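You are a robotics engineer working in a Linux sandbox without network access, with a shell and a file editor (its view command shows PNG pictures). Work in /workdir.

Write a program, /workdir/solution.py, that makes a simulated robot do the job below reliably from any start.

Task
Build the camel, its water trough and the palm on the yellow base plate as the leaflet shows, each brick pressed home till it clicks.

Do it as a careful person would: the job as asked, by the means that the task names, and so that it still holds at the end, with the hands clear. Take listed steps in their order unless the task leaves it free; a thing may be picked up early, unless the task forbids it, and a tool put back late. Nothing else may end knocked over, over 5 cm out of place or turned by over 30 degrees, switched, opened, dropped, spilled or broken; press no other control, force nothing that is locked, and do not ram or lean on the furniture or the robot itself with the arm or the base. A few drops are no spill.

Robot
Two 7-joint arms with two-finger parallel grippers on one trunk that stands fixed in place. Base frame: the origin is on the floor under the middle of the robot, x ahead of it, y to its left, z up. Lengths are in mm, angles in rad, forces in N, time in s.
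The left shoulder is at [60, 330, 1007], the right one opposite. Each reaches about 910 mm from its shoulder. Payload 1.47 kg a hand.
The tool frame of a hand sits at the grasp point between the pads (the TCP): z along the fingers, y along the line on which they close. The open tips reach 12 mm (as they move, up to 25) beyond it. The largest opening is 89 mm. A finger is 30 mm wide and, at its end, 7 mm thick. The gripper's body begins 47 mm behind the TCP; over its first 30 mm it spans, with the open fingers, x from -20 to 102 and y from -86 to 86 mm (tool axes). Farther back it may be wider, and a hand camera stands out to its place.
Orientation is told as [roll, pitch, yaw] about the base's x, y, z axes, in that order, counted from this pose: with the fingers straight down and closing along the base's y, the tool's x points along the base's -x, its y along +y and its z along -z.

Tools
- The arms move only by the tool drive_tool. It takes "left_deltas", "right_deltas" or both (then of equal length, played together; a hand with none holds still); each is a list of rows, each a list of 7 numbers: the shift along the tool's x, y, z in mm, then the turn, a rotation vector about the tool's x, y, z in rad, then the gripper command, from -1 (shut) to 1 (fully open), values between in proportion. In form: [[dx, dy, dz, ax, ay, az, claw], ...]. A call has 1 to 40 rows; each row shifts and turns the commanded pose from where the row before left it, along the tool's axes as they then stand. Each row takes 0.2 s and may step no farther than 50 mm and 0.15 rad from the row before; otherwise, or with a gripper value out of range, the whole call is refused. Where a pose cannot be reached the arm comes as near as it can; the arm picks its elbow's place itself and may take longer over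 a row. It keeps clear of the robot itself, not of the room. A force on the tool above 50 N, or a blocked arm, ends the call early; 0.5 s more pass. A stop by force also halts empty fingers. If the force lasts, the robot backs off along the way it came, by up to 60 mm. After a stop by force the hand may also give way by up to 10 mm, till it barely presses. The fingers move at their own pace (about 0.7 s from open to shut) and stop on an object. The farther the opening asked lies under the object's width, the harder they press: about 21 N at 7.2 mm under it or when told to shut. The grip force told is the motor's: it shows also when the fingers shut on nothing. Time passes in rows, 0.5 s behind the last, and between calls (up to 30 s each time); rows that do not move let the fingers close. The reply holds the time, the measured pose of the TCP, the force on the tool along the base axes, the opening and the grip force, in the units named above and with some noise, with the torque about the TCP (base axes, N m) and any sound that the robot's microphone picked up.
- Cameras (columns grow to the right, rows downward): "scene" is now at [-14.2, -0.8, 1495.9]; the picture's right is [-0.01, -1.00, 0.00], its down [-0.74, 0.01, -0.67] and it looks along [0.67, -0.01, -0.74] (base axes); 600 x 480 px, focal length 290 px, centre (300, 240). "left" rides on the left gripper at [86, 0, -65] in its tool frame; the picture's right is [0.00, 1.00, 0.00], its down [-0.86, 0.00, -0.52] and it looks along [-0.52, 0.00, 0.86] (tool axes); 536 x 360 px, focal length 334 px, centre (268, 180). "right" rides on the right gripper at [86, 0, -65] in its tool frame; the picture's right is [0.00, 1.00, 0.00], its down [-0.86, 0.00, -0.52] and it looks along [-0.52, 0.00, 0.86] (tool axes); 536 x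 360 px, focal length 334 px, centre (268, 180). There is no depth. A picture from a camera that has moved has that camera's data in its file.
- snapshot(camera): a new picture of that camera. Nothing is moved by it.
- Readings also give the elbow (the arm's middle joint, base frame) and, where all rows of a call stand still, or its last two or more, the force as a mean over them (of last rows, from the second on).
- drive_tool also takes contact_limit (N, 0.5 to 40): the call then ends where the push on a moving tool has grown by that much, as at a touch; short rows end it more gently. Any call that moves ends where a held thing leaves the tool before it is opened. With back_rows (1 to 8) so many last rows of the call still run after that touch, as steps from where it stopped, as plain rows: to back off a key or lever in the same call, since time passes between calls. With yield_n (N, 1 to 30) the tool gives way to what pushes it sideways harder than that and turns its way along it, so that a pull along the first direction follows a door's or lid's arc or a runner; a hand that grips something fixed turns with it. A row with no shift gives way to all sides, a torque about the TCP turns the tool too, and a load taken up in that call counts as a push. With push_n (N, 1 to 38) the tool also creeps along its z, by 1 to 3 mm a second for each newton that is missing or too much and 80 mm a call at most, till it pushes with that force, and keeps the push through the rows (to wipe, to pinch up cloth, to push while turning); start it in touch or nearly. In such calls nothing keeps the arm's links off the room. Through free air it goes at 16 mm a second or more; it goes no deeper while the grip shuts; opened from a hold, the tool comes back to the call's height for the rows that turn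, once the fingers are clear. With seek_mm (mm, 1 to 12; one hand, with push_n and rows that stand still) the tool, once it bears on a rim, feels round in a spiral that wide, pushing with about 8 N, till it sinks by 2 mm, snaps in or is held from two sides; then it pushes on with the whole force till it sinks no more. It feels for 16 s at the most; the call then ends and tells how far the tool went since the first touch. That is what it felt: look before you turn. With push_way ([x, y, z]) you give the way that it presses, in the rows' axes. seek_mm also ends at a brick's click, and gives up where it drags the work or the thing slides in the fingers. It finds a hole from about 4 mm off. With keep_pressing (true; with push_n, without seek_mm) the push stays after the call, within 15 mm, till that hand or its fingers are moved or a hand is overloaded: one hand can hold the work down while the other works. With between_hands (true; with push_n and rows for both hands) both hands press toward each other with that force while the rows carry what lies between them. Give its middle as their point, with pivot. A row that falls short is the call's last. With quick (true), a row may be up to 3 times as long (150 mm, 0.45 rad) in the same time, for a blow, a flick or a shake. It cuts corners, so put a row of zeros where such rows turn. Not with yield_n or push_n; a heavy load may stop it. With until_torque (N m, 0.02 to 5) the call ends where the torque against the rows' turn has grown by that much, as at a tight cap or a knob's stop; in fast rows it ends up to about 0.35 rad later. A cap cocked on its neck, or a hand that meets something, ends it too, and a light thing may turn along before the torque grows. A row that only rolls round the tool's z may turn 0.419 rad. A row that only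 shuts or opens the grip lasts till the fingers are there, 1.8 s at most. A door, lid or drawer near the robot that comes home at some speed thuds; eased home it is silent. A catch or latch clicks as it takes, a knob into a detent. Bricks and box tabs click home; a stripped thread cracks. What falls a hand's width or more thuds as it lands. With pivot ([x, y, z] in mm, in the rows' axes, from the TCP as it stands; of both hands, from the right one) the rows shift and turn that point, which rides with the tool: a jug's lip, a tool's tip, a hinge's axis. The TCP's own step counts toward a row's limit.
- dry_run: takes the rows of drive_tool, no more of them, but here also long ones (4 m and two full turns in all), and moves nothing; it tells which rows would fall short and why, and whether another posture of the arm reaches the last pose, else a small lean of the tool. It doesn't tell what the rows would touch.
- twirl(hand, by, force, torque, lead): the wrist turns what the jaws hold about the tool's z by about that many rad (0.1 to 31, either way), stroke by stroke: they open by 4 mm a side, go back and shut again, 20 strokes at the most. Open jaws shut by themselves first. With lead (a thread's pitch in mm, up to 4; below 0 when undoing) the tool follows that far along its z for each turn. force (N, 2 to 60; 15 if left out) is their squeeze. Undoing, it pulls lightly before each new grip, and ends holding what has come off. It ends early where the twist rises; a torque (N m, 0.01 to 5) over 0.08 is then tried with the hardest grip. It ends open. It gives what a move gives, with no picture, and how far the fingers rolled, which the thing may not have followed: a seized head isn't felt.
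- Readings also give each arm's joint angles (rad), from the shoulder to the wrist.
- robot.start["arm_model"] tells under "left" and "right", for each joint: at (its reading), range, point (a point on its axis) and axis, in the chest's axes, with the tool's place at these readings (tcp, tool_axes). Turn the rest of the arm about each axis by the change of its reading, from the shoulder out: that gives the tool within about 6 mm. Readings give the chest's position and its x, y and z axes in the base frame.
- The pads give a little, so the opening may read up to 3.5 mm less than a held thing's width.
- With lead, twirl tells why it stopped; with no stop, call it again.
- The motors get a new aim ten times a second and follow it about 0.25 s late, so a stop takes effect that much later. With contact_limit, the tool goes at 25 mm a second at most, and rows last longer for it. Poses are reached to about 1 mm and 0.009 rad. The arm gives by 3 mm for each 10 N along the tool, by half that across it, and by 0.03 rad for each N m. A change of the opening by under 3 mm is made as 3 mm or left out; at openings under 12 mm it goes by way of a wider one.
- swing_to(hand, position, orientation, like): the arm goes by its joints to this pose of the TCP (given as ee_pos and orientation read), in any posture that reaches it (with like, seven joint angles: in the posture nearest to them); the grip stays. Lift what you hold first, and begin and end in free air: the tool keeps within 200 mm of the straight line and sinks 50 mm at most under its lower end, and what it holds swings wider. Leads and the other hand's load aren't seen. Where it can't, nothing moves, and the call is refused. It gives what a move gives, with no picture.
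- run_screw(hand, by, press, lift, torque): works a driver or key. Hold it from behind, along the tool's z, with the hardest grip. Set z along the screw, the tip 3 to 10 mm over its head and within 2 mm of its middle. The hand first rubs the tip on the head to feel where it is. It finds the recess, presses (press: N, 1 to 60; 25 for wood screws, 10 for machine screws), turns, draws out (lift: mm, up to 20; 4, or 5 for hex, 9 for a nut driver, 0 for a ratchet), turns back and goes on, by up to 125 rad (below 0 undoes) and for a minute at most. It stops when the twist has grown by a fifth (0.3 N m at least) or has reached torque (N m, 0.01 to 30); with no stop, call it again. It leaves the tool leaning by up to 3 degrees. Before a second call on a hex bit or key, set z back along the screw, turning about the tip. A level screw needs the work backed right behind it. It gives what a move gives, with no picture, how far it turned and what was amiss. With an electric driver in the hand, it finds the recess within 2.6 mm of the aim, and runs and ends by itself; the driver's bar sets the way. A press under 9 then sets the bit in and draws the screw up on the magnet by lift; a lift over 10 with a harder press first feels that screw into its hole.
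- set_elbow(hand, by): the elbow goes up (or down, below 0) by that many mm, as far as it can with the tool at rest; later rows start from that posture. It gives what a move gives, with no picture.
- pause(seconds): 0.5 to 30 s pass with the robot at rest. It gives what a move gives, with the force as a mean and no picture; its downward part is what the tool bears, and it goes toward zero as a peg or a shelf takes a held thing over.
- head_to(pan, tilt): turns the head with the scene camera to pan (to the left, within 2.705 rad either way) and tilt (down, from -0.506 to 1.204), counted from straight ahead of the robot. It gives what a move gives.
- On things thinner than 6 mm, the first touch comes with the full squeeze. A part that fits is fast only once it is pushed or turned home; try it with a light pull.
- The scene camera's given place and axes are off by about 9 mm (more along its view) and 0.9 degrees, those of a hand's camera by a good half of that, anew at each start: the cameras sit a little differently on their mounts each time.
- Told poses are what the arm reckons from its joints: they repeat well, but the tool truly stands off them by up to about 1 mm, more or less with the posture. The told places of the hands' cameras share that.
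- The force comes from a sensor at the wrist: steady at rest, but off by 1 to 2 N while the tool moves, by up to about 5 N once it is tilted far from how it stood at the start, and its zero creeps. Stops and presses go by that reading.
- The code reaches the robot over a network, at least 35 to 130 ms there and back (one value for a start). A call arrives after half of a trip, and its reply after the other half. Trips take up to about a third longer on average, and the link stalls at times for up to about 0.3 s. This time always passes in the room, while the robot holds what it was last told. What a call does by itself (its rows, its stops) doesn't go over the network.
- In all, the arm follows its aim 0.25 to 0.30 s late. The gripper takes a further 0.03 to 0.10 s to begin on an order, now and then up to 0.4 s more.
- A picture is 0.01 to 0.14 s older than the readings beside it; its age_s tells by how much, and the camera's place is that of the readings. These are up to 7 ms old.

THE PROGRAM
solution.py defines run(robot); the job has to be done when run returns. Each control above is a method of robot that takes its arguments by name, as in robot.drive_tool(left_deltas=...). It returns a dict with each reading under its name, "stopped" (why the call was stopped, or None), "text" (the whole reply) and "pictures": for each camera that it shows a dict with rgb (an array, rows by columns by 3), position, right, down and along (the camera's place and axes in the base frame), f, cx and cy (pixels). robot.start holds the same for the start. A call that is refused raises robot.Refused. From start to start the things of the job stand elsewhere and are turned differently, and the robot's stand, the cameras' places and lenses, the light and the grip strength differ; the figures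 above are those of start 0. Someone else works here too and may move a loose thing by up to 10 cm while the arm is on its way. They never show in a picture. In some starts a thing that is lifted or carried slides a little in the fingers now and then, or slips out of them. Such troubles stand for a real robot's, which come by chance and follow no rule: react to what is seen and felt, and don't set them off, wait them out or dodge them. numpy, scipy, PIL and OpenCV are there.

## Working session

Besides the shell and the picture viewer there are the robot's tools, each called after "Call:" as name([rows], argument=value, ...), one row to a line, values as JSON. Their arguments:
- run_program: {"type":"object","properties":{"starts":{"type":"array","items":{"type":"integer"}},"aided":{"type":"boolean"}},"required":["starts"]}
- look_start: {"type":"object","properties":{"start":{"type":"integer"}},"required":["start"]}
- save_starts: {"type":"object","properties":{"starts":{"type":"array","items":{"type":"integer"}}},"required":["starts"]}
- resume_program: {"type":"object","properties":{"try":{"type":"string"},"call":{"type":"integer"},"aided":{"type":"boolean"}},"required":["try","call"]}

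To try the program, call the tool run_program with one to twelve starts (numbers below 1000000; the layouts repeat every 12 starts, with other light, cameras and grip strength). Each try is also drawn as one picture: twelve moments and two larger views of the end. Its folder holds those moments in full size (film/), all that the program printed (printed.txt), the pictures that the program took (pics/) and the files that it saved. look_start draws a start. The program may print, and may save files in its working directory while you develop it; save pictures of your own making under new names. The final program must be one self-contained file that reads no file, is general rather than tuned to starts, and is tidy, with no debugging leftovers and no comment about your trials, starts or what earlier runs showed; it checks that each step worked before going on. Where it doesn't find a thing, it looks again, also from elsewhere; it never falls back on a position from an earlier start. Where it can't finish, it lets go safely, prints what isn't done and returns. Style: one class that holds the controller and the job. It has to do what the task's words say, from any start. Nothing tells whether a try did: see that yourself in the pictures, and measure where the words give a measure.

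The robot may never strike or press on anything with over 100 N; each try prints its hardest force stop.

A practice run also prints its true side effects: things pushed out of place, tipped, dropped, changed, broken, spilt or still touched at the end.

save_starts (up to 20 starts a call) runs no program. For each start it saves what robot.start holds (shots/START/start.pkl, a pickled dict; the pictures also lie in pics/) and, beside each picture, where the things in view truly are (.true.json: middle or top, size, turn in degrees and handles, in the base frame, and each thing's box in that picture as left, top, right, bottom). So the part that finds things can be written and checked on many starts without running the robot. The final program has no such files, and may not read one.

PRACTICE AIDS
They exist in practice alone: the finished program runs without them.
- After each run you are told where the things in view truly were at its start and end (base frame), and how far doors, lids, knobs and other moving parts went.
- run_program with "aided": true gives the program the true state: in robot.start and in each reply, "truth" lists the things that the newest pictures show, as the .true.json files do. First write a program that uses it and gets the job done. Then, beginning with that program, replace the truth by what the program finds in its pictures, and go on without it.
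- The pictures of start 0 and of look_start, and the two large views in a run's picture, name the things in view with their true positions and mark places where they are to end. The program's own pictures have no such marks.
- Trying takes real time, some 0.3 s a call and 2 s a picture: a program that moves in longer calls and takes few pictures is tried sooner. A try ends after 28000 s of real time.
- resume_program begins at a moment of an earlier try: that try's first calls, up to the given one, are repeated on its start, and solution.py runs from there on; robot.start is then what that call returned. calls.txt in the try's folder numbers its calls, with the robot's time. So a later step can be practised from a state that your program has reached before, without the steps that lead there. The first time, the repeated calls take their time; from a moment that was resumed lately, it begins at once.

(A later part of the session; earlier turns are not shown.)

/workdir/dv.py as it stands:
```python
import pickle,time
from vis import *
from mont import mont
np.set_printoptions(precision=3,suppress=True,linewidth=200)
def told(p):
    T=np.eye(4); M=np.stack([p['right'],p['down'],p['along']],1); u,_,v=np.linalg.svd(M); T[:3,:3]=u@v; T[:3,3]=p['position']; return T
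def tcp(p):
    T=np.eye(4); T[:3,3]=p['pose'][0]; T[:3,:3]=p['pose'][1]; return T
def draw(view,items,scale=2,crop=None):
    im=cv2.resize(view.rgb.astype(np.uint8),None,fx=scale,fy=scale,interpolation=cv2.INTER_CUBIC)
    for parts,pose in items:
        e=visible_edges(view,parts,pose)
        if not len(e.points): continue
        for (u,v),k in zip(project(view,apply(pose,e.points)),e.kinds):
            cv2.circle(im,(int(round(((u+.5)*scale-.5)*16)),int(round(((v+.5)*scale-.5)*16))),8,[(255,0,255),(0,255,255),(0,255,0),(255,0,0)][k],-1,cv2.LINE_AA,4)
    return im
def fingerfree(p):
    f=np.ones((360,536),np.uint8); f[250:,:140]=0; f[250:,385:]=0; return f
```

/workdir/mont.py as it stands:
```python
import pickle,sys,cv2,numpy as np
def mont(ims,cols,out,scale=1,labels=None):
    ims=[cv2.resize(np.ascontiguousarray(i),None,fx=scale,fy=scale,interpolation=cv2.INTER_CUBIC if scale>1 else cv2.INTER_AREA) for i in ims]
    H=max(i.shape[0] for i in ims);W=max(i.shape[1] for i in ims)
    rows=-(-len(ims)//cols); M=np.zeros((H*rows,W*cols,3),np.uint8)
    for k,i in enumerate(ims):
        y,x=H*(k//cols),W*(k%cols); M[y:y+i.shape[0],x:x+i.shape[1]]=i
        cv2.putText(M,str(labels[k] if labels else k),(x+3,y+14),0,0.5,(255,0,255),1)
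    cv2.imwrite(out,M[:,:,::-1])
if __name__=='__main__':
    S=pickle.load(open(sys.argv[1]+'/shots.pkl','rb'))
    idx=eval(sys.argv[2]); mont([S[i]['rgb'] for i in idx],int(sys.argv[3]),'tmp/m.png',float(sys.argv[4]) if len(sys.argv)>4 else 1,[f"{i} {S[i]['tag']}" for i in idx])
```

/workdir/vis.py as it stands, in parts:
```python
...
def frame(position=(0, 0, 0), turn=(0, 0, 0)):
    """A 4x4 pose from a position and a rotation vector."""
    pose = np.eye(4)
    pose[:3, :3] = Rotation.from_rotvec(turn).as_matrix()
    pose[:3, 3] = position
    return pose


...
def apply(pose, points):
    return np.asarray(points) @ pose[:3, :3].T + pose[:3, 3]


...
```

Call:
resume_program(try="runs/005_start0", call=17)

```text
start 0: the program ran to its end; ended at 230 s after 118 calls; force stops 0; side effects: none; picture: runs/007_start0/film.png
truly, at the start (base frame, mm): yellow base plate middle [703.0, -20.0, 745.0], turned -113.0 degrees; brown two-by-two brick middle [598.0, -106.0, 752.0], turned 91.0 degrees; brown two-by-two brick middle [632.0, -339.0, 752.0], turned -82.0 degrees; blue two-by-two brick middle [586.0, -197.0, 752.0], turned -76.0 degrees; orange two-by-two brick middle [758.0, 145.0, 752.0], turned -107.0 degrees; orange two-by-two brick middle [660.0, -197.0, 752.0], turned 97.0 degrees; orange two-by-eight brick middle [648.0, 274.0, 752.0], turned -97.0 degrees; orange two-by-two sloped brick middle [800.0, -174.0, 752.0], turned -70.0 degrees; red two-by-two brick middle [579.0, 357.0, 752.0], turned 107.0 degrees; orange two-by-two sloped brick middle [557.0, 294.0, 752.0], turned 94.0 degrees; orange two-by-two brick middle [690.0, -311.0, 752.0], turned -87.0 degrees; white two-by-two brick middle [637.0, -399.0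, 752.0], turned -102.0 degrees; orange two-by-two brick middle [681.0, 467.0, 752.0], turned -113.0 degrees; orange two-by-three sloped brick middle [645.0, -463.0, 752.0], turned -108.0 degrees; brown two-by-two brick middle [724.0, 312.0, 752.0], turned 78.0 degrees; brown two-by-two brick middle [546.0, -322.0, 752.0], turned -83.0 degrees
truly, at the end (base frame, mm): yellow base plate middle [610.0, 35.0, 745.0], turned -88.0 degrees; brown two-by-two brick middle [612.0, -58.0, 781.0], turned 84.0 degrees; brown two-by-two brick middle [617.0, -59.0, 828.0], turned -93.0 degrees; blue two-by-two brick middle [612.0, -13.0, 758.0], turned -88.0 degrees; orange two-by-two brick middle [758.0, 145.0, 752.0], turned -107.0 degrees; orange two-by-two brick middle [612.0, -58.0, 762.0], turned 84.0 degrees; orange two-by-eight brick middle [648.0, 274.0, 752.0], turned -97.0 degrees; orange two-by-two sloped brick middle [800.0, -174.0, 752.0], turned -70.0 degrees; red two-by-two brick middle [579.0, 357.0, 752.0], turned 107.0 degrees; orange two-by-two sloped brick middle [557.0, 294.0, 752.0], turned 94.0 degrees; orange two-by-two brick middle [617.0, -60.0, 847.0], turned -93.0 degrees; white two-by-two brick middle [611.0, -59.0, 871.0], turned -90.0 degrees; orange two-by-two brick middle [681.0, 467.0, 752.0], turned -113.0 degrees; orange two-by-three sloped brick middle [645.0, -463.0, 752.0], turned -108.0 degrees; brown two-by-two brick middle [724.0, 312.0, 752.0], turned 78.0 degrees; brown two-by-two brick middle [617.0, -55.0, 805.0], turned -93.0 degrees
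 (-1, -1, 0) 150.4 [ 2.44  3.36 10.75  0.22 -0.36 -0.36] [-3.0, -4.2, 27.2] 
   near 151.2 [ 2.29  3.46 10.56  0.22 -0.24 -0.24] [-3.4, -3.9, 28.7] 
 t 156.7 [613.2, -66.4, 836.4] [0.057, 0.042, -1.548] F [0.0, -0.3, 0.8] M [0.04, 0.03, 0.03] w 31.5 g 19.8 stopped in row 2 (right hand): it sank and bears again, or is held from two sides; the com {'the right tool went since the first touch': [-4.4, 1.2, -3.9], 'heard': 'click', 'stopped in row 2 (right hand)': 'it sank and bears again, or is held from two sides; the commanded pose is now the measured one'}
   seek 156.7 [ 0.98  0.49  6.53  3.65 -0.1  -1.08] [0.0, -0.3, 0.8] click
{'stopped': 'stopped in row 2 (right hand): it sank and bears again, or is held from two sides; the commanded pose is now the measured one', 'heard': 'click', 'stopped in row 2 (right hand)': 'it sank and bears again, or is held from two sides; the commanded pose is now the measured one'}
   open 158.1 [ 0.7   1.    6.53  3.65 -0.1  -1.08] [-0.2, -0.2, 0.5] 
after [610.3   33.89 740.     0.     0.   -88.13] (np.float64(0.5009751912400782), 989) [-2.03  0.37  4.1   0.55 -0.97 -1.42]
brick [ 690.14 -313.31  740.      0.      0.    -87.05] (np.float64(0.8104764248704226), 206)
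held [ 0.19 -0.09 28.2  -0.12  0.23  0.06] (np.float64(0.7730610506999085), 141) plate [610.4   33.97 740.     0.     0.   -88.12] (np.float64(0.569663295422808), 872)
   want (0, 0, 0) 173.0 [-1.81  2.91 17.1   0.52  0.51 -0.17] [-2.3, -0.8, 15.7] 
   near 173.9 [-1.55  3.65 17.1   0.64  0.63 -0.11] [-2.7, -0.8, 17.9] 
   seek 190.7 [-0.76  4.82 17.1   0.41  0.34  0.69] [-1.0, 0.1, 7.7] 
{}
   open 192.6 [-0.6   4.55 17.    0.29  0.4   0.57] [-0.1, 0.0, 0.1] 
after [611.1   34.36 740.     0.     0.   -88.06] (np.float64(0.4045632912103395), 983) [-0.77  2.13  5.21  0.17 -0.31 -0.17]
brick [ 637.22 -401.77  740.      0.      0.   -102.43] (np.float64(0.7978216481394984), 206)
held [ 4.43  5.24 24.68 -0.59 -0.74 -0.59] (np.float64(0.03365883201099257), 135) plate [610.59  33.76 740.     0.     0.   -88.11] (np.float64(0.47775531932222215), 866)
   want (1, 1, 0) 208.6 [-1.16  4.52 19.09  0.43  0.3  -0.91] [-3.6, -1.1, 22.4] 
   near 209.4 [-1.06  5.04 19.    0.49  0.35 -0.91] [-3.8, -1.2, 25.0] 
   seek 226.3 [-1.77  3.49 18.24  0.31 -0.22 -0.91] [-0.6, -0.6, 8.5] 
{}
   open 228.1 [-1.81  3.62 18.35  0.32 -0.04 -1.19] [-0.2, -0.2, 0.4] 
after [610.71  34.1  740.     0.     0.   -88.09] (np.float64(0.3750475964044104), 1012) [ 2.47 -0.35 -0.4   0.07 -0.02 -0.8 ]
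```

```bash
cd /workdir; cat > pp.sh <<'E'
cat ${1:-$(ls -d runs/* | tail -1)}/printed.txt | sed 's/np.float[0-9]*//g; s/  */ /g; s/\(\.[0-9][0-9][0-9]\)[0-9]*/\1/g' | cut -c1-${2:-260}
E
sh pp.sh
```

```text
brick [ 586.94 -199.21 740. 0. 0. -76.12] ((0.777), 206)
held [-0.25 0.03 32.47 -0.19 -0.29 0.31] ((0.733), 152) plate [600.28 39.68 740. 0. 0. -89.9 ] ((0.809), 600)
 want (0, 0, 0) 44.1 [-0.24 -0.16 5.83 -0.21 -0.18 -0.14] [-0.2, -0.1, 0.2] 
 4.0 44.9 [-0.44 -0.16 3.83 -0.21 -0.18 -0.14] [-0.3, -0.4, 0.6] 
 2.5 45.8 [-0.64 0.01 3.63 -0.09 -0.18 -0.14] [-0.5, -0.3, 2.1] 
 1.0 46.6 [-0.74 0.31 3.43 -0.09 -0.18 -0.14] [-1.6, -0.9, 5.2] 
 -0.5 47.5 [-0.73 0.27 3.33 0.02 -0.01 -0.14] [-0.6, 0.0, 6.4] 
 -2.0 48.3 [-0.73 0.57 3.13 0.02 -0.01 -0.14] [-1.5, -0.4, 7.8] 
 -3.5 49.2 [-0.73 0.67 3.03 0.19 -0.01 -0.14] [-1.2, -0.7, 10.1] 
 -5.0 50.0 [-0.73 0.67 2.83 0.19 -0.01 -0.14] [-2.1, -1.2, 11.7] 
 -6.5 50.9 [-0.76 0.67 2.73 0.36 0.22 -0.14] [-0.7, -0.2, 12.3] 
 -8.0 51.7 [-0.76 0.67 0.23 0.36 0.22 -0.14] [0.1, 0.4, 11.5] click
 open 53.9 [-0.4 0.47 0.13 0.36 0.11 -0.14] [0.1, -0.1, 0.3] 
after [600.93 40.52 740. 0. 0. -90.07] ((0.787), 1086) [ 0.18 -0.06 -0.17 -0.07 0.51 0.14]
brick [ 660.24 -198.74 740. 0. 0. -82.85] ((0.799), 206)
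held [ 1.2 0.05 24.98 -0.74 -0.06 0.22] ((0.726), 134) plate [600.83 40.29 740. 0. 0. -90.07] ((0.802), 548)
 want (1.5, 0, 0) 67.4 [ 1.34 -1.93 4.23 -0.06 0.05 0.59] [-3.5, 0.1, 11.6] 
 near 68.2 [ 1.34 -1.73 4.23 -0.06 0.05 0.47] [-4.0, 0.2, 13.0] 
 seek 85.1 [ 3.71 1.07 4.33 -0.12 0.34 -0.27] [-0.1, 2.1, 8.1] 
{}
 open 86.9 [ 4.26 0.74 4.33 -0.18 0.23 -0.21] [-0.2, 0.4, 0.4] 
after [603.74 36.42 740. 0. 0. -88.76] ((0.546), 846) [-2.08 0.74 0.94 -0.25 0.17 -0.72]
brick [ 598.59 -107.3 740. 0. 0. -89.49] ((0.763), 206)
held [ 1.36 -0.01 23.9 -0.32 2.58 0.72] ((0.729), 134) plate [603.8 36.53 740. 0. 0. -88.8 ] ((0.695), 669)
 want (0, 1.5, 0) 99.1 [0.99 1.77 8.77 0.17 0.29 0.58] [-2.8, -1.0, 12.0] 
 near 99.9 [0.97 1.97 8.67 0.17 0.35 0.58] [-4.1, -1.7, 15.4] 
 seek 116.8 [ 4.15 1.8 8.47 0.63 -0.11 -0.31] [2.0, 0.1, 8.2] 
{}
 open 118.6 [ 4.4 1.6 8.47 0.63 0.01 -0.43] [-0.2, -0.1, 0.4] 
after [608.74 32.88 740. 0. 0. -88.22] ((0.513), 878) [-0.7 -1.25 1.83 0.14 -0.69 -0.51]
brick [ 546.59 -323.85 740. 0. 0. -83.31] ((0.781), 206)
held [ 4.36 -0.03 21.63 -0.64 2.1 0.63] ((0.709), 126) plate [608.7 32.68 740. 0. 0. -88.17] ((0.613), 778)
 want (0, 0, 0) 132.6 [-3.82 -1.26 14.88 -0.27 0.71 1.17] [-5.6, -0.5, 20.5] 
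 4.0 133.5 [-3.66 -0.66 14.37 -0.26 0.6 1.11] [-6.8, -2.0, 23.4] 
 open 135.7 [-3.52 -0.71 14.36 -0.15 0.48 1. ] [-0.1, -0.1, 0.6] 
after [609.58 32.88 740. 0. 0. -88.12] ((0.492), 881) [ 1.23 -0.86 1. -0.12 -0.56 1.34]
brick [ 632.85 -340.93 740. 0. 0. -82.2 ] ((0.811), 203)
held [ 1.53 -1.29 25.93 -0.4 -2.53 0.3 ] ((0.159), 135) plate [609.55 33.13 740. 0. 0. -88.05] ((0.602), 783)
 want (-1, -1, 0) 150.4 [ 2.44 3.36 10.75 0.22 -0.36 -0.36] [-3.0, -4.2, 27.2] 
 near 151.2 [ 2.29 3.46 10.56 0.22 -0.24 -0.24] [-3.4, -3.9, 28.7] 
 t 156.7 [613.2, -66.4, 836.4] [0.057, 0.042, -1.548] F [0.0, -0.3, 0.8] M [0.04, 0.03, 0.03] w 31.5 g 19.8 stopped in row 2 (right hand): it sank and bears again, or is held from two sides; the com {'the right tool went since the first touch': [-4.4, 1.2, -3.
 seek 156.7 [ 0.98 0.49 6.53 3.65 -0.1 -1.08] [0.0, -0.3, 0.8] click
{'stopped': 'stopped in row 2 (right hand): it sank and bears again, or is held from two sides; the commanded pose is now the measured one', 'heard': 'click', 'stopped in row 2 (right hand)': 'it sank and bears again, or is held from two sides; the commanded p
 open 158.1 [ 0.7 1. 6.53 3.65 -0.1 -1.08] [-0.2, -0.2, 0.5] 
after [610.3 33.89 740. 0. 0. -88.13] ((0.500), 989) [-2.03 0.37 4.1 0.55 -0.97 -1.42]
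brick [ 690.14 -313.31 740. 0. 0. -87.05] ((0.810), 206)
held [ 0.19 -0.09 28.2 -0.12 0.23 0.06] ((0.773), 141) plate [610.4 33.97 740. 0. 0. -88.12] ((0.569), 872)
 want (0, 0, 0) 173.0 [-1.81 2.91 17.1 0.52 0.51 -0.17] [-2.3, -0.8, 15.7] 
 near 173.9 [-1.55 3.65 17.1 0.64 0.63 -0.11] [-2.7, -0.8, 17.9] 
 seek 190.7 [-0.76 4.82 17.1 0.41 0.34 0.69] [-1.0, 0.1, 7.7] 
{}
 open 192.6 [-0.6 4.55 17. 0.29 0.4 0.57] [-0.1, 0.0, 0.1] 
after [611.1 34.36 740. 0. 0. -88.06] ((0.404), 983) [-0.77 2.13 5.21 0.17 -0.31 -0.17]
brick [ 637.22 -401.77 740. 0. 0. -102.43] ((0.797), 206)
held [ 4.43 5.24 24.68 -0.59 -0.74 -0.59] ((0.033), 135) plate [610.59 33.76 740. 0. 0. -88.11] ((0.477), 866)
 want (1, 1, 0) 208.6 [-1.16 4.52 19.09 0.43 0.3 -0.91] [-3.6, -1.1, 22.4] 
 near 209.4 [-1.06 5.04 19. 0.49 0.35 -0.91] [-3.8, -1.2, 25.0] 
 seek 226.3 [-1.77 3.49 18.24 0.31 -0.22 -0.91] [-0.6, -0.6, 8.5] 
{}
 open 228.1 [-1.81 3.62 18.35 0.32 -0.04 -1.19] [-0.2, -0.2, 0.4] 
after [610.71 34.1 740. 0. 0. -88.09] ((0.375), 1012) [ 2.47 -0.35 -0.4 0.07 -0.02 -0.8 ]
```

```bash
cd /workdir
cat > t3.py <<'E'
from dv import *
from scipy.optimize import nnls
import glob
A=[];b=[]
for s,f in ((1,'runs/006_start1/log.pkl'),(2,'runs/006_start2/log.pkl')):
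    m=pickle.load(open(f'shots/{s}/start.pkl','rb'))['arm_model']['right']
    def fk(q):
        T=np.eye(4); out=[]
        for p,a,q0,qi in zip(m['point'],m['axis'],m['at'],q):
            p=np.array(p); a=np.array(a); out.append((apply(T,p),T[:3,:3]@a))
            T=T@frame(p)@frame(turn=a*(qi-q0))@frame(-p)
        return out,apply(T,m['tcp'])
    A=[];b=[];Js=[]
    for l in pickle.load(open(f,'rb')):
        if l['tag']=='p' and not A: print(l['q'])
        if l['tag']=='p' and len(A): break
        if l['tag']!='press' or l['F'][2]<3: continue
        ax,t=fk(l['q']); J=np.array([np.r_[np.cross(a,t-p),a] for p,a in ax]).T
        tau=J.T@np.r_[l['F'],np.array(l['M'])*1000]
        A.append((J*tau)[:3]); b.append(l['pose'][:3,3]-l['cmd'][:3,3]); print(l['F'],b[-1],np.array(l['q']),l['chest'],tau/1000)
    c,r=nnls(np.vstack(A),np.concatenate(b)); print(c*1e6,r/np.sqrt(len(b)*3)); print((J*c)@J.T[:,:3][:, :3])
E
python3 t3.py
```

```text
[0.642, 0.813, -0.061, 1.435, 0.056, 0.895, -1.004]
[-2.2, -1.4, 4.8] [0.7 0.2 2.9] [ 0.641  0.826 -0.059  1.429  0.056  0.888 -1.004] [-0.1, -0.1, 1007.0] [ 0.071 -2.366 -0.02  -0.747 -0.021  0.356 -0.02 ]
[-4.8, -3.3, 10.6] [1.2 0.2 6.9] [ 0.639  0.827 -0.059  1.424  0.056  0.89  -1.004] [-0.3, -0.2, 1007.0] [-0.006 -5.219 -0.178 -1.629 -0.048  0.806 -0.02 ]
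[-2.9, -3.0, 15.2] [ 3.7  1.5 10.5] [ 0.639  0.831 -0.059  1.421  0.054  0.883 -1.004] [-0.3, -0.1, 1007.0] [-0.514 -8.486 -0.842 -4.014 -0.243  0.111 -0.041]
[-3.4, -2.4, 18.5] [ 4.2  1.5 14.4] [ 0.635  0.836 -0.056  1.412  0.058  0.89  -1.007] [-0.4, -0.2, 1007.0] [ -0.053 -10.55   -0.434  -5.23   -0.103  -0.043   0.001]
[-5.6, -5.4, 26.5] [ 4.9  1.6 19. ] [ 0.639  0.84  -0.059  1.407  0.052  0.894 -1.004] [-0.7, -0.1, 1006.8] [ -0.882 -14.638  -1.214  -6.719  -0.133   0.432   0.019]
[-6.4, -5.5, 30.5] [ 5.4  1.5 22.6] [ 0.635  0.84  -0.056  1.408  0.052  0.888 -1.005] [-0.7, -0.1, 1006.8] [ -0.634 -17.059  -1.176  -8.028  -0.243   0.272  -0.001]
[     0.         2.014      2.623      0.         0.        11.786 178978.47 ] 0.7560472510507716
[[ 0.908 -0.08   0.464]
 [-0.08   0.913  0.282]
 [ 0.464  0.282  0.912]
 [ 0.001  0.002  0.001]
 [-0.003 -0.001 -0.002]
 [ 0.015  0.001  0.   ]]
[0.621, 0.813, -0.035, 1.431, 0.03, 0.901, -0.991]
[-1.5, -0.9, 3.6] [ 0.7 -0.2  3. ] [ 0.62   0.824 -0.033  1.429  0.03   0.89  -0.993] [0.1, -0.1, 1006.9] [ 0.071 -1.855  0.038 -0.673  0.009  0.189 -0.01 ]
[-4.3, -2.9, 9.7] [ 1.1 -0.1  6.9] [ 0.618  0.827 -0.031  1.424  0.03   0.894 -0.995] [-0.1, -0.2, 1006.9] [ 0.056 -4.769 -0.005 -1.505 -0.007  0.748 -0.05 ]
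[-6.0, -4.9, 15.3] [ 1.3  0.  10.7] [ 0.618  0.829 -0.03   1.421  0.03   0.894 -0.995] [-0.2, -0.2, 1006.9] [-0.371 -7.644 -0.423 -2.566 -0.087  1.055 -0.07 ]
[-1.6, -2.7, 17.7] [ 3.7  0.6 14.9] [ 0.616  0.833 -0.03   1.415  0.031  0.89  -0.993] [-0.2, -0.2, 1006.9] [ -0.724 -10.375  -0.931  -5.464  -0.328  -0.335  -0.139]
[-11.9, -10.3, 35.0] [ 3.5  1.1 22.8] [ 0.613  0.836 -0.026  1.408  0.024  0.895 -0.99 ] [-0.7, -0.1, 1007.1] [ -1.123 -18.024  -1.311  -6.719  -0.331   1.933  -0.09 ]
[ 0.     2.113  0.     0.    32.96  10.328  0.   ] 0.9140945620500602
[[ 0.73   0.029  0.434]
 [ 0.029  0.713  0.296]
 [ 0.434  0.296  0.941]
 [-0.     0.004  0.001]
 [-0.003  0.    -0.002]
 [ 0.002 -0.002  0.   ]]
```

```bash
cd /workdir && ls -la && cat vis.py && nproc && free -g
```

```text
total 132
drwxr-xr-x  7 agent agent  4096 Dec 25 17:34 .
drwxr-xr-x 22 root  root   4096 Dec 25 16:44 ..
-rw-r--r--  1 agent agent  2195 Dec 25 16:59 base.py
-rw-r--r--  1 agent agent  4149 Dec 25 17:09 ctl0.py
-rw-r--r--  1 agent agent   943 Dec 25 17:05 dv.py
-rw-r--r--  1 agent agent   960 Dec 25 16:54 e1.py
-rw-r--r--  1 agent agent  1463 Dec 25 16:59 e2.py
-rw-r--r--  1 agent agent  2630 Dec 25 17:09 e3.py
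-rw-r--r--  1 agent agent  1098 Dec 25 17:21 e4.py
-rw-r--r--  1 agent agent  2417 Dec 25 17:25 e5.py
-rw-r--r--  1 agent agent   826 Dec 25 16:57 mont.py
drwxr-xr-x  2 agent agent  4096 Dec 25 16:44 pics
-rw-r--r--  1 agent agent   143 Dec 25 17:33 pp.sh
drwxr-xr-x  9 agent agent  4096 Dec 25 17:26 runs
-rw-r--r--  1 agent agent   426 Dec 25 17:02 sh.py
drwxr-xr-x 14 agent agent  4096 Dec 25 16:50 shots
-rw-r--r--  1 agent agent 19580 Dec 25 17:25 solution.py
drwxr-xr-x  3 agent agent  4096 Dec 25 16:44 start0
-rw-r--r--  1 agent agent  1878 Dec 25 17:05 t1.py
-rw-r--r--  1 agent agent  1660 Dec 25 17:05 t2.py
-rw-r--r--  1 agent agent   306 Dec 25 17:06 t2b.py
-rw-r--r--  1 agent agent  1076 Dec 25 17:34 t3.py
drwxr-xr-x  2 agent agent  4096 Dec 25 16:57 tmp
-rw-r--r--  1 agent agent 13014 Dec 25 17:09 vis.py
from functools import lru_cache
from types import SimpleNamespace

import cv2
import numpy as np
from scipy.spatial.transform import Rotation

PITCH, HEIGHT, PLATE_HEIGHT, LIP = 16.0, 19.2, 6.4, 4.8
STUD_HEIGHT, STUD_RADIUS, HOLE_RADIUS, PLAY = 4.2, 4.7, 2.9, 0.2
# name: studs along, studs across, height, sloped (the slope falls towards +x)
SHAPES = {"plate": (14, 4, PLATE_HEIGHT, False), "2x2": (2, 2, HEIGHT, False),
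          "2x4": (4, 2, HEIGHT, False), "2x8": (8, 2, HEIGHT, False),
          "slope2": (2, 2, HEIGHT, True), "slope3": (3, 2, HEIGHT, True)}
EDGE, HOLE, RIM, FOOT = range(4)


def frame(position=(0, 0, 0), turn=(0, 0, 0)):
    """A 4x4 pose from a position and a rotation vector."""
    pose = np.eye(4)
    pose[:3, :3] = Rotation.from_rotvec(turn).as_matrix()
    pose[:3, 3] = position
    return pose


def flat(x, y, z, yaw=0.0):
    return frame((x, y, z), (0, 0, yaw))


def apply(pose, points):
    return np.asarray(points) @ pose[:3, :3].T + pose[:3, 3]


def yaw_of(pose):
    return np.arctan2(pose[1, 0], pose[0, 0])


inv = np.linalg.inv


@lru_cache(None)
def solid(shape):
    """Corners, faces, studs and sampled edges of a part; the origin is mid-underside."""
    along, across, height, sloped = SHAPES[shape]
    a, b = along * PITCH / 2 - PLAY, across * PITCH / 2 - PLAY
    outline = [(-a, 0), (a, 0), (a, height), (-a, height)]
    if sloped:
        outline[2:3] = [(a, LIP), (PITCH - a - PLAY, height)]
    outline = np.array(outline, float)
    sides = np.roll(outline, -1, 0) - outline
    normals = np.c_[sides[:, 1], np.zeros(len(sides)), -sides[:, 0]]
    normals /= np.linalg.norm(normals, axis=1, keepdims=True)
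    rings = [np.c_[outline[:, 0], np.full(len(outline), y), outline[:, 1]] for y in (-b, b)]
    flanks = np.array([[0, -1.0, 0], [0, 1.0, 0]])
    rows = []

    def line(start, end, one, other):
        length = np.linalg.norm(end - start)
        for s in np.linspace(1.2, length - 1.2, max(2, int(length / 2))):
            rows.append(np.r_[start + (end - start) * s / length, (end - start) / length, one, other, EDGE])

    for i in range(len(outline)):
        line(rings[0][i], rings[1][i], normals[i - 1], normals[i])
        for ring, flank in zip(rings, flanks):
            line(ring[i], ring[(i + 1) % len(outline)], normals[i], flank)
    studs = np.array([[(i + 0.5 - along / 2) * PITCH, (j + 0.5 - across / 2) * PITCH, height]
                      for i in range(1 if sloped else along) for j in range(across)])
    up = np.array([0, 0, 1.0])
    for stud in studs:
        for angle in np.arange(12) * np.pi / 6:
            out = np.array([np.cos(angle), np.sin(angle), 0])
            tangent = np.cross(up, out)
            rows.append(np.r_[stud + out * HOLE_RADIUS + up * STUD_HEIGHT, tangent, up, up, HOLE])
            rows.append(np.r_[stud + out * STUD_RADIUS + up * (STUD_HEIGHT - 0.3), tangent, up, up, RIM])
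            rows.append(np.r_[stud + out * STUD_RADIUS, tangent, out, out, FOOT])
    rows = np.array(rows)
    planes = np.vstack([np.c_[normals, (normals * rings[0]).sum(1)], np.c_[flanks, [b, b]]])
    return SimpleNamespace(corners=np.vstack(rings), planes=planes, studs=studs, half=np.array([a, b]),
                           points=rows[:, :3], tangents=rows[:, 3:6], one=rows[:, 6:9],
                           other=rows[:, 9:12], kinds=rows[:, 12].astype(int))


def behind_hull(points, eye, planes):
    """Which points a convex body (rows: outward normal, distance) hides from the eye."""
    start = points @ planes[:, :3].T - planes[:, 3] + 0.05
    rate = (eye - points) @ planes[:, :3].T
    with np.errstate(divide="ignore", invalid="ignore"):
        crossing = -start / rate
    enter = np.where(rate < 0, crossing, 0).max(1)
    leave = np.where(rate >= 0, crossing, 1).min(1)
    return leave > np.maximum(enter, 0)


def behind_part(points, eye, shape, margin=0.0):
    """Which points (in the part's frame) its body or studs hide from the eye."""
    model = solid(shape)
    hidden = behind_hull(points, eye, model.planes + [0, 0, 0, margin])
    ray = eye - points
    foot = model.studs[0, 2]
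    with np.errstate(divide="ignore", invalid="ignore"):
        span = np.sort(np.clip((np.array([foot, foot + STUD_HEIGHT - 0.5]) - points[:, 2:]) / ray[:, 2:], 0, 1))
    offset = model.studs[None, :, :2] - points[:, None, :2]
    nearest = (offset * ray[:, None, :2]).sum(2) / ((ray[:, :2] ** 2).sum(1, keepdims=True) + 1e-9)
    nearest = np.clip(nearest, span[:, :1], span[:, 1:])
    gap = np.linalg.norm(offset - nearest[..., None] * ray[:, None, :2], axis=2).min(1)
    return hidden | ((gap < STUD_RADIUS - 0.1 + margin) & (span[:, 1] > span[:, 0]))


def project(view, points, camera=None):
    local = apply(inv(view.camera if camera is None else camera), points)
    return local[..., :2] / np.maximum(local[..., 2:], 1e-3) * view.f + view.centre


def sample(image, pixels):
    pixels = np.asarray(pixels, np.float32)
    grid = pixels.reshape(-1, pixels.shape[-2], 2)
    values = cv2.remap(image, grid, None, cv2.INTER_LINEAR, borderMode=cv2.BORDER_REPLICATE)
    return values.reshape(pixels.shape[:-1] + image.shape[2:])


def make_view(picture, camera, free=None):
    """A picture with its camera pose, its edge field and the mask of unhidden pixels."""
    rgb = picture["rgb"].astype(np.float32)
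    smooth = cv2.GaussianBlur(np.sqrt(rgb + 8) * 16, (0, 0), 0.7)
    gx, gy = (cv2.Sobel(smooth, -1, i, 1 - i, scale=1 / 8) for i in (1, 0))
    xx, yy, xy = (cv2.GaussianBlur(t.mean(2), (0, 0), 0.6) for t in (gx * gx, gy * gy, gx * gy))
    grain = np.sqrt(np.percentile((xx + yy)[rgb.min(2) < 250], 40))
    floor = max(3.0 * grain, 1.5)
    field = np.dstack([xx - yy, 2 * xy]) / (xx + yy + floor ** 2)[..., None]
    if free is None:
        free = np.ones(rgb.shape[:2], np.uint8)
    free[:3], free[-3:], free[:, :3], free[:, -3:] = 0, 0, 0, 0
    light = cv2.GaussianBlur((rgb / 255) ** 2, (0, 0), 0.7)
    return SimpleNamespace(rgb=rgb, light=light, field=field, floor=floor, free=free, camera=camera,
                           f=picture["f"], centre=np.array([picture["cx"], picture["cy"]]) - 0.5)


def visible_edges(view, parts, pose, screens=(), kinds=(EDGE, HOLE, RIM, FOOT)):
    """Edge samples of an assembly (list of shape, place) that the view can show, in its frame."""
    eye = inv(pose) @ view.camera
    blockers = list(parts) + [(shape, inv(pose) @ place) for shape, place in screens]
    found = []
    for index, (shape, place) in enumerate(parts):
        model = solid(shape)
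        ray = apply(inv(place), eye[:3, 3]) - model.points
        ray /= np.linalg.norm(ray, axis=1, keepdims=True)
        keep = np.maximum((ray * model.one).sum(1), (ray * model.other).sum(1)) > 0.05
        keep &= (model.kinds != FOOT) | ((ray * model.one).sum(1) > 0.2)
        keep &= np.isin(model.kinds, kinds)
        points = apply(place, model.points)
        keep &= sample(view.free, project(view, points, eye)) > 0
        for other, (other_shape, other_place) in enumerate(blockers):
            back = inv(other_place)
            keep[keep] = ~behind_part(apply(back, points[keep]), apply(back, eye[:3, 3]), other_shape,
                                      0.0 if other < len(parts) else 1.0)
        found.append(np.c_[points, model.tangents @ place[:3, :3].T, model.kinds,
                           np.full(len(keep), index)][keep])
    found = np.vstack(found)
    return SimpleNamespace(points=found[:, :3], tangents=found[:, 3:6], kinds=found[:, 6].astype(int),
                           owners=found[:, 7].astype(int))


def edge_pixels(view, edges, eye):
    """Pixels of the edge samples and their normals (outward for stud rings)."""
    pixels = project(view, edges.points, eye)
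    along = project(view, edges.points + 0.1 * edges.tangents, eye) - pixels
    along /= np.linalg.norm(along, axis=1, keepdims=True) + 1e-9
    return pixels, np.c_[-along[:, 1], along[:, 0]]


def support(view, pixels, normals, field=None):
    """How well the picture's edges agree with each sample: 1 is a clear edge of the same direction."""
    doubled = np.c_[normals[:, 0] ** 2 - normals[:, 1] ** 2, 2 * normals[:, 0] * normals[:, 1]]
    return (sample(view.field if field is None else field, pixels) * doubled).sum(-1)


def nearest_edges(view, pixels, normals, kinds, reach):
    """For each sample the offset of the best picture edge along its normal, and its weight."""
    steps = np.arange(-2 * reach - 1.5, 2 * reach + 1.6, 0.5)
    profile = sample(view.light, pixels[:, None] + steps[None, :, None] * normals[:, None])
    change = (profile[:, 2:] - profile[:, :-2]) * 64 / (profile.mean((1, 2), keepdims=True) + 0.004) ** 0.75
    strength = np.where(kinds[:, None] == HOLE, np.maximum(change.mean(2), 0), np.sqrt((change ** 2).mean(2)))
    before, here, after = strength[:, :-2], strength[:, 1:-1], strength[:, 2:]
    steps = steps[2:-2]
    merit = np.sqrt(here) * np.exp(-0.5 * (steps / reach) ** 2) * ((here > before) & (here >= after))
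    pick = np.arange(len(pixels)), merit.argmax(1)
    bend = np.minimum(before[pick] - 2 * here[pick] + after[pick], -1e-6)
    offsets = steps[pick[1]] + 0.25 * np.clip((before[pick] - after[pick]) / bend, -1, 1)
    weights = here[pick] ** 2 / (here[pick] ** 2 + (2 * view.floor) ** 2) * (merit[pick] > 0)
    return offsets, weights


def align(sightings, eyes, spread, reaches=(3, 3, 2, 2, 1.5, 1.2, 1.2)):
    """Fit parameters so that model edges meet picture edges.

    sightings: (view, edges) pairs; eyes(parameters): the camera pose of each in its model's frame;
    spread: how far each parameter may be expected to lie from zero.
    """
    spread = np.asarray(spread, float)
    values = np.zeros(len(spread))
    for reach in reaches:
        now = eyes(values)
        nudged = [eyes(values + step) for step in np.diag(spread * 1e-3)]
        slopes, offsets, weights = [], [], []
        for i, (view, edges) in enumerate(sightings):
            if len(edges.points):
                pixels, normals = edge_pixels(view, edges, now[i])
                offset, weight = nearest_edges(view, pixels, normals, edges.kinds, reach)
                slopes.append(np.stack([((project(view, edges.points, e[i]) - pixels) * normals).sum(1) * 1e3
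                                        for e in nudged], 1))
                offsets.append(offset)
                weights.append(weight)
        if not slopes:
            break
        slopes, offsets, weights = np.vstack(slopes), np.concatenate(offsets), np.concatenate(weights)
        step = np.zeros(len(values))
        for _ in range(5):
            trust = weights / (1 + ((offsets - slopes @ step) / (0.4 * reach)) ** 2)
            step = np.linalg.solve(slopes.T @ (slopes * trust[:, None]) + np.eye(len(values)),
                                   slopes.T @ (trust * offsets) - values / spread)
        values = values + step * spread
    return values


def refine(view, parts, pose, spread, screens=(), reaches=(3, 3, 2, 2, 1.5, 1.2, 1.2)):
    """The assembly's pose after an edge fit; spread gives its freedom along and about its own axes."""
    edges = visible_edges(view, parts, pose, screens, (EDGE, HOLE))
    spread = np.asarray(spread, float)

    def moved(values):
        full = np.zeros(6)
        full[spread > 0] = values
        return pose @ frame(full[:3], full[3:])

    return moved(align([(view, edges)], lambda v: [inv(moved(v)) @ view.camera], spread[spread > 0], reaches))


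def quality(view, parts, pose, screens=()):
    """Mean edge support of an assembly at a pose, and the number of samples in view."""
    edges = visible_edges(view, parts, pose, screens)
    if len(edges.points) < 10:
        return 0.0, 0
    return support(view, *edge_pixels(view, edges, inv(pose) @ view.camera)).mean(), len(edges.points)


def search(view, parts, pose, radius, yaws, screens=(), step=None):
    """The best pose on a grid of shifts and turns in the assembly's own plane, and its score."""
    scale = view.f / np.linalg.norm(view.camera[:3, 3] - pose[:3, 3])
    step = step or 1.5 / scale
    field = cv2.GaussianBlur(view.field, (0, 0), 0.6 * step * scale)
    line = np.arange(-int(radius / step), int(radius / step) + 1) * step
    shifts = np.array([(x, y, 0) for x in line for y in line])
    best = (-1.0, pose)
    for yaw in yaws:
        turned = pose @ flat(0, 0, 0, yaw)
        edges = visible_edges(view, parts, turned, screens)
        if len(edges.points) < 20:
            continue
        thin = slice(None, None, 1 + len(edges.points) // 700)
        edges = SimpleNamespace(points=edges.points[thin], tangents=edges.tangents[thin])
        eye = inv(turned) @ view.camera
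        pixels, normals = edge_pixels(view, edges, eye)
        scores = support(view, project(view, edges.points + shifts[:, None], eye), normals, field).mean(1)
        if scores.max() > best[0]:
            best = (scores.max(), turned @ frame(shifts[scores.argmax()]))
    return best[1], best[0]
2
               total        used        free      shared  buff/cache   available
Mem:               3           0           3           0           0           3
Swap:              0           0           0
```

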